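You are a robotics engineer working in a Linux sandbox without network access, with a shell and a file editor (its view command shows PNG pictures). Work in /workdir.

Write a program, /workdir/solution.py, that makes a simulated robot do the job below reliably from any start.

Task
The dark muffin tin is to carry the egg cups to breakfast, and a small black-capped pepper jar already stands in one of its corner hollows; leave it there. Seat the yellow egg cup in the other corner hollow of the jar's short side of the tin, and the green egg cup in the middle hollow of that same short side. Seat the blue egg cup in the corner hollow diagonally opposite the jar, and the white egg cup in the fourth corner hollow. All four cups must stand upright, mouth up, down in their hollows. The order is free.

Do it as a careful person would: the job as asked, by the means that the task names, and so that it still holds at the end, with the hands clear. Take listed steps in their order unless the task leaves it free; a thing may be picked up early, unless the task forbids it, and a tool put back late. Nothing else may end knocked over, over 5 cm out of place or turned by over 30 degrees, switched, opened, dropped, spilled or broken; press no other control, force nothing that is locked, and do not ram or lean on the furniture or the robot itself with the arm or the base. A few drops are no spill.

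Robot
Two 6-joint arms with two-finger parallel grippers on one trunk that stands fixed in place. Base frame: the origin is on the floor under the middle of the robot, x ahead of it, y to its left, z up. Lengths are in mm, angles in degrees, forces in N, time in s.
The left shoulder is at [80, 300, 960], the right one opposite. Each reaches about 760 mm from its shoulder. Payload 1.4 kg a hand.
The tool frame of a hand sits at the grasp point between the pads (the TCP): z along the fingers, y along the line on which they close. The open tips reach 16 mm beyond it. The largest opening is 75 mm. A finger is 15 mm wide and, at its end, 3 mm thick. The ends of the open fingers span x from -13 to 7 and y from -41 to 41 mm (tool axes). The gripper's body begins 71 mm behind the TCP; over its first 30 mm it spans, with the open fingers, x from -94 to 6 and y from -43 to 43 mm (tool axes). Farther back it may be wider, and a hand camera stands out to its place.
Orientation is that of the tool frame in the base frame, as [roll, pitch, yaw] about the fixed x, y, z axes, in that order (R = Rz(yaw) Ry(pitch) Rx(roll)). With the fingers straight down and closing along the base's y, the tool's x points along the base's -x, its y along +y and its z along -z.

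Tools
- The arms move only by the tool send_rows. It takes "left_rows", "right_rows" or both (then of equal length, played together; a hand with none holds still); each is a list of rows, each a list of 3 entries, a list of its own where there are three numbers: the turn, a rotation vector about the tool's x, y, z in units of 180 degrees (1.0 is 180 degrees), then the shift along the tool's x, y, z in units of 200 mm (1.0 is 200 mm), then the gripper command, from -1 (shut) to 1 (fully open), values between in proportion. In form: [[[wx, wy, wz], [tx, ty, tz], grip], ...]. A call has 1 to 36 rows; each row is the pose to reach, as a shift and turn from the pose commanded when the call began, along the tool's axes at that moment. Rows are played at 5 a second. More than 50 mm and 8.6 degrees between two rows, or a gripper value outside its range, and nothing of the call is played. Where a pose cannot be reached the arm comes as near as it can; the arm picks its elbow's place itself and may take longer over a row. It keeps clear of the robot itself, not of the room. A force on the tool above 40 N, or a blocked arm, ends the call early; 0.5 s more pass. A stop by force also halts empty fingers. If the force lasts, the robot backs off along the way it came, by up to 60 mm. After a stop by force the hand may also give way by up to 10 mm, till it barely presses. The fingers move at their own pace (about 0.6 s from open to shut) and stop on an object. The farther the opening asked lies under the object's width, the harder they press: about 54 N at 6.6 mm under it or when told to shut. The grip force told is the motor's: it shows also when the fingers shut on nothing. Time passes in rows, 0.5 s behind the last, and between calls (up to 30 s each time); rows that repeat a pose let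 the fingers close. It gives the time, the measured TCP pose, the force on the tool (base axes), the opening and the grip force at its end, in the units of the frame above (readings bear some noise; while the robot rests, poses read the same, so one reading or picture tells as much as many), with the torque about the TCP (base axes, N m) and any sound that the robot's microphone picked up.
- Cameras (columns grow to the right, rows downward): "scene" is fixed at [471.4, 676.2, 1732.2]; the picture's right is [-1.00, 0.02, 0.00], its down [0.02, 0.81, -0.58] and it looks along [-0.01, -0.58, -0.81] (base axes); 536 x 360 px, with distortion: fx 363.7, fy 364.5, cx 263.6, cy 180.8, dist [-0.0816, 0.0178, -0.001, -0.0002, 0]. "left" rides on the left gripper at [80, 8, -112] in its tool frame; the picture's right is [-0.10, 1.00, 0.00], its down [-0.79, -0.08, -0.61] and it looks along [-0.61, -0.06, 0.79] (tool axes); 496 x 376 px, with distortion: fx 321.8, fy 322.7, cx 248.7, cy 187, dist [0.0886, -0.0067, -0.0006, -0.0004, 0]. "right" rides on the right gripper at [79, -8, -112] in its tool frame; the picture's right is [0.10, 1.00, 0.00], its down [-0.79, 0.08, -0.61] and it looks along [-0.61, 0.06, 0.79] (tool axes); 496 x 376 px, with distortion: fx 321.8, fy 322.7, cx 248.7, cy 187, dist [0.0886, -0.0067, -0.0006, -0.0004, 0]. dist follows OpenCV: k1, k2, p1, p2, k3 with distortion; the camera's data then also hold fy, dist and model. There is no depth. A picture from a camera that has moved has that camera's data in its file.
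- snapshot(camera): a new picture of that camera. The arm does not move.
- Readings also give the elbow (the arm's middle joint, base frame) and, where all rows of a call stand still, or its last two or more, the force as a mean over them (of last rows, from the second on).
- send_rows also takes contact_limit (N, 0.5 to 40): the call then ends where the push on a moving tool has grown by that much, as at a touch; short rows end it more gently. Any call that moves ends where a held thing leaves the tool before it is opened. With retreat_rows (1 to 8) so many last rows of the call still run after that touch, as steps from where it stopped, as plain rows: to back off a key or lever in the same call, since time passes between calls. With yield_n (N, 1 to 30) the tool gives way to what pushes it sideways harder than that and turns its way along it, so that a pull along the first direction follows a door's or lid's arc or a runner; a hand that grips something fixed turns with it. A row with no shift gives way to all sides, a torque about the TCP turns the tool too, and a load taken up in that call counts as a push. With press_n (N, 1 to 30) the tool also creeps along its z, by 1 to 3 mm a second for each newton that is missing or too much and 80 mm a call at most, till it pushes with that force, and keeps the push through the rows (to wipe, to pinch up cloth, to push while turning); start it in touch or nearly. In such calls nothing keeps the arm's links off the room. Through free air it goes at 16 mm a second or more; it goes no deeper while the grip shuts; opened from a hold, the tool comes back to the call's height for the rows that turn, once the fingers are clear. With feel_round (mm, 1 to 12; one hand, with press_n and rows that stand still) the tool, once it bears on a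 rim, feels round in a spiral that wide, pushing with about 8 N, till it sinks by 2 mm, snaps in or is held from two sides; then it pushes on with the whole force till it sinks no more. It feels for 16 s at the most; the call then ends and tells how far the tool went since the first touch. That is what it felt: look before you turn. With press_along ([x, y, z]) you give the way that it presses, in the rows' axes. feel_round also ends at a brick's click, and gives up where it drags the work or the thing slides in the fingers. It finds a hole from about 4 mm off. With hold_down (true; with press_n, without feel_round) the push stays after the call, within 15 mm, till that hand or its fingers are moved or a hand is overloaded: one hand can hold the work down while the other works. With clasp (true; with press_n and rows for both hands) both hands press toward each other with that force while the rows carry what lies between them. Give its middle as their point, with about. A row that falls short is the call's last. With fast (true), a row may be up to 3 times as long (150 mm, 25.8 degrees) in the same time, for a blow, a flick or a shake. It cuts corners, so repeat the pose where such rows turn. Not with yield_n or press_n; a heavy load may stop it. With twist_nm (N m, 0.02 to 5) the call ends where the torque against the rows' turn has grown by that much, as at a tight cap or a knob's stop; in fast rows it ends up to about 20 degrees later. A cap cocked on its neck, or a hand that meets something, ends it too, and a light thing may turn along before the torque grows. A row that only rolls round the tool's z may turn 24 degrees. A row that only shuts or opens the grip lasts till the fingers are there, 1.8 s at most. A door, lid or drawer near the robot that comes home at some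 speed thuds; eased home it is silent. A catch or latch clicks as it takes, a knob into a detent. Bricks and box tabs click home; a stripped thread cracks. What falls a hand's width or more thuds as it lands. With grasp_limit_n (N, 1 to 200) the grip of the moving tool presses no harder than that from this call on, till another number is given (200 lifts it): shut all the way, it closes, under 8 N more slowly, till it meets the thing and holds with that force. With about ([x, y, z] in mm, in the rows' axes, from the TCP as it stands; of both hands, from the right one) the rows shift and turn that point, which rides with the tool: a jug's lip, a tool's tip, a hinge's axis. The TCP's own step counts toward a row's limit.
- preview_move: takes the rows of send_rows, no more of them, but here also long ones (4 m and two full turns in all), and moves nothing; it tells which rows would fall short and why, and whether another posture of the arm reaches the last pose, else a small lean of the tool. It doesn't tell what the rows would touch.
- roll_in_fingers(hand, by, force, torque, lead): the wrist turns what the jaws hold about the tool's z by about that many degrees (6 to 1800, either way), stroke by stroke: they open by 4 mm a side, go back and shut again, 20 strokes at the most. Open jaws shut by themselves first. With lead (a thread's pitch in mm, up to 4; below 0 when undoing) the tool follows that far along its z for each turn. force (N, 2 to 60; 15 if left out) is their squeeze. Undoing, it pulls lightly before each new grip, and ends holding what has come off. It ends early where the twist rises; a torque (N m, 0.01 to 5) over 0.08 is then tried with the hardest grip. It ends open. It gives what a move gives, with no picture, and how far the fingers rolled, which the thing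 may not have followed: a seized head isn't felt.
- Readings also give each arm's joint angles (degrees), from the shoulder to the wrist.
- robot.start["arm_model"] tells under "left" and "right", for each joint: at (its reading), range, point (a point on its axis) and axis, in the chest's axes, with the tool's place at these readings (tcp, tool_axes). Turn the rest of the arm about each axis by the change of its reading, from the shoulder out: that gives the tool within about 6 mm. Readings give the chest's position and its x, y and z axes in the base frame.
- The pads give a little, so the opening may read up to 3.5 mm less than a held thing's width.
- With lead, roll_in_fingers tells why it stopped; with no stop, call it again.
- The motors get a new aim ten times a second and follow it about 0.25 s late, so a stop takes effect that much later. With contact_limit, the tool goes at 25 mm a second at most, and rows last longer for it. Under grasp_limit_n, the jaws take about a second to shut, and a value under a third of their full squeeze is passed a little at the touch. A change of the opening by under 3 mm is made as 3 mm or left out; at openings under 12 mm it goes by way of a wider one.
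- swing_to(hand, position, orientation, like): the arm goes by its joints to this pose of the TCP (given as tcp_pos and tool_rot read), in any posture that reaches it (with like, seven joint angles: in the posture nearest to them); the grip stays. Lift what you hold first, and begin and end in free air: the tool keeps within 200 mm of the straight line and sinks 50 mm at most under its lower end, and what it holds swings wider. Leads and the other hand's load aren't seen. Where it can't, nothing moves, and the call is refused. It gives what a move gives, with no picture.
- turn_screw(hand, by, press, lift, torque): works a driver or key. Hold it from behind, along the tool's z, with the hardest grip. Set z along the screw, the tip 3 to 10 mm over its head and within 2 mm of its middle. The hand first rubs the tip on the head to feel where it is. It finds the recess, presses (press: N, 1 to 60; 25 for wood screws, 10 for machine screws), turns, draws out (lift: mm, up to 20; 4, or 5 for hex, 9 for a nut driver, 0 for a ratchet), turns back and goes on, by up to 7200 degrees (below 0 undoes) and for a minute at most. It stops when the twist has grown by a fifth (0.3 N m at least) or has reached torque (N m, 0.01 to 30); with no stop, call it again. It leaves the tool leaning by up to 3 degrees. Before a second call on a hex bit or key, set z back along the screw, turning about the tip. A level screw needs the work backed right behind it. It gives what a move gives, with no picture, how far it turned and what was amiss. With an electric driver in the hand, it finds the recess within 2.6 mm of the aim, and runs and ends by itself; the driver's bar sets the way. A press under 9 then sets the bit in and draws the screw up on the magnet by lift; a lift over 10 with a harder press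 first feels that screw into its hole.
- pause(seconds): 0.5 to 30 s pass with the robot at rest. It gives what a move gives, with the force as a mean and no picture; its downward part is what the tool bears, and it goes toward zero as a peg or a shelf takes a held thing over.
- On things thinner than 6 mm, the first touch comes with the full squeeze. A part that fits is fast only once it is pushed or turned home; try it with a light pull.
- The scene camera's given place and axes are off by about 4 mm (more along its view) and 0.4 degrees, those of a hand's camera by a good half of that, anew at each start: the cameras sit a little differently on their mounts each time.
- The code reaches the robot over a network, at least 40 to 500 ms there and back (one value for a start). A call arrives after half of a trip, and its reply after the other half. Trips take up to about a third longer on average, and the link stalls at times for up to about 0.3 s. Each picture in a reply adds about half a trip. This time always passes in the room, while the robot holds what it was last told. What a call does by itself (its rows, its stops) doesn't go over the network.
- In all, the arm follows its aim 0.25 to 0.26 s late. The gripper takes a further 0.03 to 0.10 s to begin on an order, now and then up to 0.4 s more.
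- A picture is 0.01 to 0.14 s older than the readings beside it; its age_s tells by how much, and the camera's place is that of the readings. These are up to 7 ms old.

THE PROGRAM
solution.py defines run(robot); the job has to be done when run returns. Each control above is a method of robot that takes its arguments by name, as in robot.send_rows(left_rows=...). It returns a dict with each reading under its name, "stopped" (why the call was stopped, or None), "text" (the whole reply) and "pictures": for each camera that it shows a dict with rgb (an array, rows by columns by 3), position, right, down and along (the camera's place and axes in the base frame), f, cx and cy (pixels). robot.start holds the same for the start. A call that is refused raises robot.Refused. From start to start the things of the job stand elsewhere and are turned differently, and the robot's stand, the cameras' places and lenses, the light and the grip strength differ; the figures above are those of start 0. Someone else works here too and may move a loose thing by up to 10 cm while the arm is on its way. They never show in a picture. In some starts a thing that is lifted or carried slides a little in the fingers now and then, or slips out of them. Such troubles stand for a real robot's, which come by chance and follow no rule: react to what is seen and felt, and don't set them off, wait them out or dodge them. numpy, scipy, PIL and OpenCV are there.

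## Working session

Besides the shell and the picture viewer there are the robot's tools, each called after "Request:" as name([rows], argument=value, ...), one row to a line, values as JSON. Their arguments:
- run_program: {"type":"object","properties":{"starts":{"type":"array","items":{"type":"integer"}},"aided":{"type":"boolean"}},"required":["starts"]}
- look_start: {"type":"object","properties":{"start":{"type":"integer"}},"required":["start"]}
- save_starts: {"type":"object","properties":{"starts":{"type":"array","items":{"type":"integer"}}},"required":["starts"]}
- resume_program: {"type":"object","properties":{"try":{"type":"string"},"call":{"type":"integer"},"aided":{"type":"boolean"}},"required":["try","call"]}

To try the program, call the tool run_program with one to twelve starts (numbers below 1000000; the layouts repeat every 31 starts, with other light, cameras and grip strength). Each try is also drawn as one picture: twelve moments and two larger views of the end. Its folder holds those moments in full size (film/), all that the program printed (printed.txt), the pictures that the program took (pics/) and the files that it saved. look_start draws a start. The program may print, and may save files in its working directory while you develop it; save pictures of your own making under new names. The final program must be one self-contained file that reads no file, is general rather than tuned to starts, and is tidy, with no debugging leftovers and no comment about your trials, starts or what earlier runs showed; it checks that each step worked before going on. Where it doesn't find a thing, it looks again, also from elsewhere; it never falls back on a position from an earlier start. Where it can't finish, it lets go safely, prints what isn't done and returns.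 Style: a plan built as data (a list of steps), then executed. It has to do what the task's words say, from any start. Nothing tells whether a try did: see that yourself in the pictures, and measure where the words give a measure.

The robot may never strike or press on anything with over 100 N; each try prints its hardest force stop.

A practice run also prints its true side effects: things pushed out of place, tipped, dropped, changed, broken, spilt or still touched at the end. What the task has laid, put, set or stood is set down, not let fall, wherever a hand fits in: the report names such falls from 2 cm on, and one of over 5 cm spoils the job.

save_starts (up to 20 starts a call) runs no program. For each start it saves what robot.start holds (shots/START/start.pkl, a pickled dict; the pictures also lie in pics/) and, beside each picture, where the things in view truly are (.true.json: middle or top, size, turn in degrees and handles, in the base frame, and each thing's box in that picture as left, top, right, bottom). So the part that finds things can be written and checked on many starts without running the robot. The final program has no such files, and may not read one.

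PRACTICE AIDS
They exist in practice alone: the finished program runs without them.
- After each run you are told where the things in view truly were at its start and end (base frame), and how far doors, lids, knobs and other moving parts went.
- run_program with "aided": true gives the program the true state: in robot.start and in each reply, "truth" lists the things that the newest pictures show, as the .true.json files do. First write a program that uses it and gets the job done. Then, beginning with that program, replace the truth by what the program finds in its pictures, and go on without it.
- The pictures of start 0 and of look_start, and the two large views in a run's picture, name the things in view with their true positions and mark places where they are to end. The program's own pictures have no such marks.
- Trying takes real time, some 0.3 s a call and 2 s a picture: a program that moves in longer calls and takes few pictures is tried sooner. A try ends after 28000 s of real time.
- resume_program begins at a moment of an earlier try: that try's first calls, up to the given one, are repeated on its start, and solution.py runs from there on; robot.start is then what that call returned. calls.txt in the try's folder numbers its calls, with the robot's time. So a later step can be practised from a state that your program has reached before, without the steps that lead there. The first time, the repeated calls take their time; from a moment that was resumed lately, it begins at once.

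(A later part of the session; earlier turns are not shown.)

```bash
cd /workdir && sed -n 1,420p solution.py
```

```text
"""Seat four egg cups in a muffin tin, in hollows named by where the pepper jar stands.

Lengths are in mm, angles in degrees, poses are 4 x 4 matrices.  The rims of the tin's hollows
serve as a calibration pattern: each picture that shows them corrects the camera that took it.
"""
import copy
import itertools
from dataclasses import dataclass
from functools import cache

import cv2
import numpy as np
from numpy.linalg import inv, norm
from scipy.ndimage import map_coordinates, maximum_filter, uniform_filter1d
from scipy.spatial.transform import Rotation

# ---------------------------------------------------------------- the things

COUNTER = 895.0
WORK_AREA = np.array([[300.0, -650.0], [860.0, 650.0]])

TIN_HALF = np.array([175.0, 132.5])
TIN_TOP = COUNTER + 33.0
TIN_FLOOR = COUNTER + 4.0
HOLLOW_RADIUS = 35.1
HOLLOW_FLOOR_RADIUS = 25.0
HOLLOWS = np.array([[u, v, 0.0] for u in (-120, -40, 40, 120) for v in (-83, 0, 83)])
CORNERS = HOLLOWS[[0, 2, 9, 11]]

JAR_RADIUS = 22.0
JAR_TOP = TIN_FLOOR + 85.0

CUP_HALF = 22.0
CUP_RADIUS = 22.5
FOOT_RADIUS = 20.0
BOWL_PROFILE = ((-10.7, 6.2), (-7.2, 9.9), (20.8, CUP_RADIUS), (CUP_HALF, 22.1))
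FOOT_PROFILE = ((-CUP_HALF, FOOT_RADIUS), (-19.2, FOOT_RADIUS), (-10.7, 6.2))
HUES = {"yellow": (44.0, 11.0), "green": (145.0, 35.0), "blue": (216.0, 25.0)}

FULL_OPENING = 75.0


class Trouble(Exception):
    """A step did not work out."""


# ---------------------------------------------------------------- geometry

def pose(position=(0.0, 0.0, 0.0), axes=np.eye(3)):
    result = np.eye(4)
    result[:3, :3], result[:3, 3] = axes, position
    return result


def turn(vector):
    """The rotation matrix of a rotation vector in degrees."""
    return cv2.Rodrigues(np.radians(np.asarray(vector, float)))[0]


def turn_vector(axes):
    return Rotation.from_matrix(axes).as_rotvec(degrees=True)


def nudge(six):
    return pose(six[:3], turn(six[3:]))


def apply(frame, points):
    return np.asarray(points, float) @ frame[:3, :3].T + frame[:3, 3]


def shifted(frames, shift):
    return pose(shift) @ frames


def unit(vectors):
    return vectors / np.maximum(norm(vectors, axis=-1, keepdims=True), 1e-9)


def ring(radius, z=0.0, count=48):
    angle = np.arange(count) * 2 * np.pi / count
    return np.stack([radius * np.cos(angle), radius * np.sin(angle), np.full(count, z)], 1)


def ramp(values, low, high):
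    return np.clip((values - low) / (high - low), 0.0, 1.0)


def lean_of(cup):
    """The angle between a cup's axis and the vertical."""
    return float(np.degrees(np.arccos(np.clip(cup[2, 2], -1, 1))))


def cup_axes(axis):
    """Axes for a cup whose mouth points that way; one that is nearly on its side or head is taken to be so."""
    lean = np.degrees(np.arccos(np.clip(axis[2], -1, 1)))
    if lean > 168:
        return turn((180, 0, 0))
    return turn(unit(np.cross([0, 0, 1], axis)) * (90.0 if abs(lean - 90) < 12 else lean))


def differ(cup, other, distance, angle):
    change = inv(cup) @ other
    return norm(change[:3, 3]) > distance or lean_of(change) > angle


def tin_frame(x, y, yaw):
    return pose((x, y, TIN_TOP), turn((0, 0, yaw)))


BOWL = np.vstack([ring(radius, z) for z, radius in BOWL_PROFILE])
FOOT = np.vstack([ring(radius, z) for z, radius in FOOT_PROFILE])
CUP = np.vstack([BOWL, FOOT])


# ---------------------------------------------------------------- pictures

def blur(image, sigma):
    return cv2.GaussianBlur(image.astype(np.float32), (0, 0), sigma)


def sample(image, uv):
    return map_coordinates(image, [uv[..., 1], uv[..., 0]], order=1, mode="nearest")


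def fill_hull(mask, uv, value=1):
    hull = cv2.convexHull(np.round(np.clip(uv, -2000, 2000) * 16).astype(np.int32))
    cv2.fillConvexPoly(mask, hull, value, cv2.LINE_8, 4)


def camera_pose(picture):
    axes = np.array([picture["right"], picture["down"], picture["along"]]).T
    return pose(picture["position"], Rotation.from_matrix(axes).as_matrix())


class View:
    """A picture with its lens, its camera's pose and the pixels that the hand leaves free."""

    FINGER = np.array([[9, -2, 19], [-10, -2, 16], [9, 6, 19], [10, 9, -12], [10, 24, -50],
                       [10, 24, -70], [10, -2, -70], [-50, -2, -50]], float)
    HAND_EDGE = np.array([[6, -70, -57], [6, 70, -57], [6, -70, -115], [6, 70, -115]], float)

    def __init__(self, picture):
        self.rgb = self._balanced(np.asarray(picture["rgb"], np.float32))
        self.shape = self.rgb.shape[:2]
        self.focal = np.array([picture["f"], picture.get("fy", picture["f"])])
        self.centre = np.array([picture["cx"], picture["cy"]])
        self.dist = np.array(picture.get("dist", np.zeros(5)), float)
        self.pose = camera_pose(picture)
        self.free = np.ones(self.shape, np.uint8)
        self.covered = np.zeros(self.shape, np.uint8)
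        self.tool, self.opening = None, FULL_OPENING
        self.grey = self.rgb.mean(2)

    @staticmethod
    def _balanced(rgb):
        smooth = blur(rgb, 2.0).reshape(-1, 3)
        top = smooth.max(1)
        dull = smooth[(top - smooth.min(1) < 0.3 * top) & (top > 30) & (top < 235)]
        if len(dull) < 500:
            return rgb
        return rgb / np.median(dull / dull.mean(1, keepdims=True), 0)

    def seen_from(self, camera):
        other = copy.copy(self)
        other.pose = camera
        return other

    def mask_hand(self, mount, opening):
        """Mark the pixels of the fingers and the gripper's body; mount is the camera in the tool."""
        local = self.seen_from(mount)
        for side in (-1, 1):
            fill_hull(self.free, local.project((self.FINGER + [0, opening / 2, 0]) * [1, side, 1]), 0)
        fill_hull(self.free, local.project(self.HAND_EDGE), 0)
        self.opening = opening

    def behind(self, solids):
        """The same view, with what lies behind these convex point sets counted as unseen."""
        other = copy.copy(self)
        other.covered = np.zeros(self.shape, np.uint8)
        for points in solids:
            if self.local(points)[:, 2].min() > 20:
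                fill_hull(other.covered, self.project(points))
        other.covered = cv2.dilate(other.covered, np.ones((5, 5), np.uint8))
        return other

    def local(self, points):
        return (points - self.pose[:3, 3]) @ self.pose[:3, :3]

    def steepness(self, points):
        """The sine of the angle at which the camera looks down at the points."""
        return unit(self.pose[:3, 3] - points)[..., 2]

    def project(self, points):
        local = self.local(points)
        xy = np.clip(local[..., :2] / np.maximum(local[..., 2:], 1.0), -1.5, 1.5)
        x, y = xy[..., 0], xy[..., 1]
        k1, k2, p1, p2, k3 = self.dist
        r2 = x * x + y * y
        gain = 1 + r2 * (k1 + r2 * (k2 + r2 * k3))
        bent = np.stack([x * gain + 2 * p1 * x * y + p2 * (r2 + 2 * x * x),
                         y * gain + 2 * p2 * x * y + p1 * (r2 + 2 * y * y)], -1)
        return bent * self.focal + self.centre

    def on_level(self, uv, z):
        """Where the pixels' rays meet the level z (far away if they do not)."""
        lens = np.array([[self.focal[0], 0, self.centre[0]], [0, self.focal[1], self.centre[1]], [0, 0, 1]])
        uv = np.asarray(uv, float)
        flat = cv2.undistortPoints(uv.reshape(-1, 1, 2), lens, self.dist).reshape(uv.shape)
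        rays = np.concatenate([flat, np.ones_like(flat[..., :1])], -1) @ self.pose[:3, :3].T
        return self.pose[:3, 3] + rays * ((z - self.pose[2, 3]) / np.minimum(rays[..., 2:], -1e-3))

    def shows(self, points):
        """Which points are in the picture and not behind the hand."""
        uv = self.project(points)
        limit = np.array(self.shape[::-1]) - 4
        inside = (self.local(points)[..., 2] > 30) & np.all((uv > 3) & (uv < limit), -1)
        column, row = np.moveaxis(np.clip(uv, 0, limit).astype(int), -1, 0)
        clear = self.free[row, column] > 0
        if self.tool is not None:
            in_tool = apply(inv(self.tool), points)
            clear |= (np.abs(in_tool[..., 1]) < self.opening / 2 - 1) & (in_tool[..., 2] > -40)
        return inside & clear & (self.covered[row, column] == 0)

    def usual_grey(self, tin):
        """The middling brightness of the tin and the counter round it."""
        u, v = np.meshgrid(np.arange(-320, 321, 10), np.arange(-150, 151, 10))
        near = apply(tin, np.stack([u, v, 0 * u], -1))
        smooth, shown = blur(self.grey, 2.5), self.shows(near)
        return np.median(sample(smooth, self.project(near[shown])) if shown.sum() > 60 else smooth[self.free > 0])


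class Edges:
    """The slopes of a picture in which the thing sought is brighter inside than outside."""

    def __init__(self, layer, clear_step):
        self.down, self.across = np.gradient(blur(layer, 0.8) / clear_step)

    def strength(self, uv, normals):
        return -(sample(self.across, uv) * normals[..., 0] + sample(self.down, uv) * normals[..., 1])


class Contours(Edges):
    """Edges that may be brighter on either side, but have to run the way that is expected."""

    def strength(self, uv, normals):
        along, askew = super().strength(uv, normals), super().strength(uv, normals[..., ::-1] * [1, -1])
        return np.maximum(along, -0.7 * along) - np.abs(askew)

    def steadiness(self, uv, normals):
        """The share of an outline along which an edge keeps its sense for a while, as speckles do not."""
        along = super().strength(uv + np.array([-1.5, 0, 1.5])[:, None, None] * normals, normals)
        askew = np.abs(super().strength(uv, normals[:, ::-1] * [1, -1]))
        return ramp(np.abs(uniform_filter1d(along, 11)).max(0) - uniform_filter1d(askew, 11), 0.05, 0.45).mean()


@dataclass
class Fit:
    values: np.ndarray
    covariance: np.ndarray
    support: float
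    count: int
    surprise: float


def fit_outline(edges, outline, project, start, mean, covariance, reaches, noise):
    """Pull a model's outline onto the picture's edges, against a Gaussian prior.

    outline(values) gives model points and their outward normals in the picture;
    project(values, points) gives their pixels.  Gives None where too little is in view.
    """
    values, stiffness = np.array(start, float), inv(covariance)
    for reach in reaches:
        points, normals = outline(values)
        if len(points) < 12:
            return None
        uv = project(values, points)
        offsets = np.arange(-reach, reach + 0.1, 0.25 if reach < 4 else 0.5)
        strength = edges.strength(uv[:, None] + offsets[:, None] * normals[:, None], normals[:, None])
        merit = (np.minimum(strength, 1.5) + 0.1 * strength) * np.exp(-0.5 * (offsets / reach) ** 2)
        best = merit.argmax(1)
        weight = ramp(strength[np.arange(len(best)), best], 0.2, 1.0)
        slopes = np.stack([((project(values + 0.05 * step, points) - uv) * normals).sum(1) / 0.05
                           for step in np.eye(len(values))], 1)
        change, scale = np.zeros(len(values)), max(reach / 3, 0.7)
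        for width in (3 * scale, 2 * scale, scale, scale, scale):
            miss = offsets[best] - slopes @ change
            weighted = slopes.T * (weight / (1 + (miss / width) ** 2) / max(noise, scale) ** 2)
            information = weighted @ slopes + stiffness
            change = np.linalg.solve(information, weighted @ offsets[best] + stiffness @ (mean - values))
        values = values + change
    on_edge = (np.abs(offsets[best] - slopes @ change) < 1.0) & (weight > 0.3)
    surprise = float((values - mean) @ stiffness @ (values - mean))
    return Fit(values, inv(information), float(on_edge.mean()), len(points), surprise)


# ---------------------------------------------------------------- the fingers

FINGER_OUTLINE = np.array([[-28.7, 0.0, -16.0], [-9.2, 0.0, 11.1], [0.5, 0.0, 15.0], [4.5, 1.8, 14.0],
                           [7.0, 6.9, -13.3], [7.0, 13.9, -30.0]])


def finger_outline(corners, opening):
    """Points on the outlines of both fingers in the tool frame, with the way along them."""
    points, ways = [], []
    for side, (first, last) in itertools.product((-1, 1), zip(corners, corners[1:])):
        count = max(2, int(norm(last - first) / 1.5))
        along = first + (np.arange(count)[:, None] + 0.5) / count * (last - first)
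        points.append((along + [0, opening / 2, 0]) * [1, side, 1])
        ways.append(np.tile((last - first) * [side, 1, side], (count, 1)))
    return np.vstack(points), np.vstack(ways)


def fit_mount(view, mount, corners=FINGER_OUTLINE):
    """How far the hand's camera sits off its given place in the tool, from the fingers' outline."""
    points, ways = finger_outline(corners, view.opening)
    edges = Edges(-np.log(view.grey + 10), 0.06)

    def project(shift, at):
        return view.seen_from(shifted(mount, shift)).project(at)

    tangents = unit(project(np.zeros(3), points + 0.01 * ways) - project(np.zeros(3), points))
    normals = tangents[:, ::-1] * [1, -1]
    grid = np.array(list(itertools.product(np.arange(-6, 6.1, 1.0), np.arange(-6, 6.1, 1.0), (-4, 0, 4))))
    shifts = grid @ mount[:3, :3].T
    uv = project(np.zeros(3), points - shifts[:, None])
    start = shifts[np.clip(edges.strength(uv, normals), -0.5, 1.0).sum(1).argmax()]
    return fit_outline(edges, lambda _: (points, normals), project, start, np.zeros(3),
                       np.eye(3) * 2.0 ** 2, (4, 3, 2, 2), 1.5)


# ---------------------------------------------------------------- the tin and the jar

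RIMS = (HOLLOWS[:, None] + ring(HOLLOW_RADIUS, count=60)).reshape(-1, 3)
RIMS_OUTWARD = np.tile(ring(1.0, count=60), (len(HOLLOWS), 1))
TIN_FLATS = np.array([[u, v, 0.0] for u in (-160, -80, 0, 80, 160) for v in (-118, -41.5, 41.5, 118)])
CELL = 2.5


def tin_layers(view, level):
    """For each point of a level grid: how much it looks like a hollow's middle, and like smooth metal."""
    shown, uv = view.shows(level), view.project(level)
    log_grey = np.log(view.grey + 10)
    slope_x, slope_y = np.gradient(blur(sample(log_grey, uv), 1.0))
    size = np.hypot(slope_x, slope_y) + 0.02
    ring_x, ring_y = (np.indices((35, 35)) - 17) * CELL
    radius = np.maximum(np.hypot(ring_x, ring_y), 1.0)
    band = np.exp(-0.5 * ((radius - HOLLOW_RADIUS) / CELL) ** 2)
    rings = sum(cv2.filter2D(slope / size * shown, -1, band * part / radius / band.sum())
                for slope, part in ((slope_x, ring_x), (slope_y, ring_y)))
    roughness = sample(np.sqrt(blur((log_grey - blur(log_grey, 1.5)) ** 2, 2.0)), uv)
    smooth = ramp(roughness, 2.5 * np.percentile(roughness[shown], 25), 0.0)
    return rings, 0.15 * smooth * shown


def search_tin(view, last=None):
    """The tin's x, y and yaw that best explain a view from above: anywhere, or near the last ones."""
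    low, high = WORK_AREA[0] - 100, WORK_AREA[1] + 100
    x, y = np.meshgrid(np.arange(low[0], high[0], CELL), np.arange(low[1], high[1], CELL), indexing="ij")
    layers = tin_layers(view, np.stack([x, y, np.full_like(x, TIN_TOP)], -1))
    too_far = np.zeros(x.shape, bool) if last is None else np.hypot(x - last[0], y - last[1]) > 130
    best = (-np.inf, None)
    for yaw in np.arange(0, 180, 2.0) if last is None else last[2] + np.arange(-40, 41, 2.0):
        score = np.where(too_far, -np.inf, 0).astype(np.float32)
        for layer, points in zip(layers, (HOLLOWS, TIN_FLATS)):
            for step in np.round((points @ turn((0, 0, yaw)).T)[:, :2] / CELL).astype(int):
                score += np.roll(layer, -step, (0, 1))
        at = np.unravel_index(score.argmax(), score.shape)
        if score[at] > best[0]:
            best = (score[at], np.array([x[at], y[at], yaw]))
    return best[1]


def rim_outline(view, tin):
    """The rim points that a view shows, in the tin's frame, and their normals in the picture."""
    points = apply(tin, RIMS)
    outward = RIMS_OUTWARD @ tin[:3, :3].T
    uv = view.project(points)
    tangents = unit(view.project(points + 0.1 * np.cross([0, 0, 1], outward)) - uv)
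    normals = tangents[:, ::-1] * [1, -1]
    normals *= np.sign(((view.project(points + outward) - uv) * normals).sum(1))[:, None]
    shown = view.shows(points) & (view.steepness(points) > 0.12)
    return RIMS[shown], normals[shown]


def jar_evidence(view, tin):
    """For each corner, how much it looks like holding the jar: a black cap over a pale label."""
    flats = apply(tin, TIN_FLATS)
    shown = view.shows(flats)
    if shown.sum() < 4:
        return np.zeros(len(CORNERS))
    metal = np.median(sample(blur(view.grey, 1.0), view.project(flats[shown])))
    evidence = []
    for corner in apply(tin, CORNERS):
        axis = np.array([corner[0], corner[1], 0.0])
        cap = axis + np.vstack([ring(r, JAR_TOP - drop, 12) for r in (5, 13) for drop in (1, 6, 11)])
        wall = np.vstack([ring(JAR_RADIUS - 1, TIN_TOP + rise, 36) for rise in (2, 6, 10, 14)])
        wall = axis + wall[wall[:, :2] @ unit(view.pose[:2, 3] - corner[:2]) > 4]
        if min(view.shows(cap).mean(), view.shows(wall).mean()) < 0.6:
            evidence.append(0.0)
            continue
        cap_grey = sample(view.grey, view.project(cap[view.shows(cap)])) / metal
        wall_grey = sample(view.grey, view.project(wall[view.shows(wall)])) / metal
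        black = ramp(np.percentile(cap_grey, 75), 1.0, 0.7)
        pale = ramp(np.percentile(wall_grey, 88), 1.3, 2.0)
        evidence.append(black * pale + 0.5 * (black + pale) - 0.7)
    return np.array(evidence)


# ---------------------------------------------------------------- the cups

def behind_tin(view, tin, points):
    """Which points the tin hides from the camera."""
    eye, local = apply(inv(tin), view.pose[:3, 3]), apply(inv(tin), points)
    share = np.clip(eye[2] / np.maximum(eye[2] - local[..., 2:], 1e-3), 0, 1)
    crossing, place = (eye + (local - eye) * share)[..., :2], local[..., :2]
    hollow = HOLLOWS[norm(place[..., None, :] - HOLLOWS[:, :2], axis=-1).argmin(-1), :2]
    open_top = np.maximum(norm(crossing - hollow, axis=-1), norm(place - hollow, axis=-1)) < HOLLOW_RADIUS - 2
    within = np.all(np.abs(crossing) < TIN_HALF + 3, -1) | np.all(np.abs(place) < TIN_HALF - 10, -1)
    return (local[..., 2] < 0) & within & ~open_top
```

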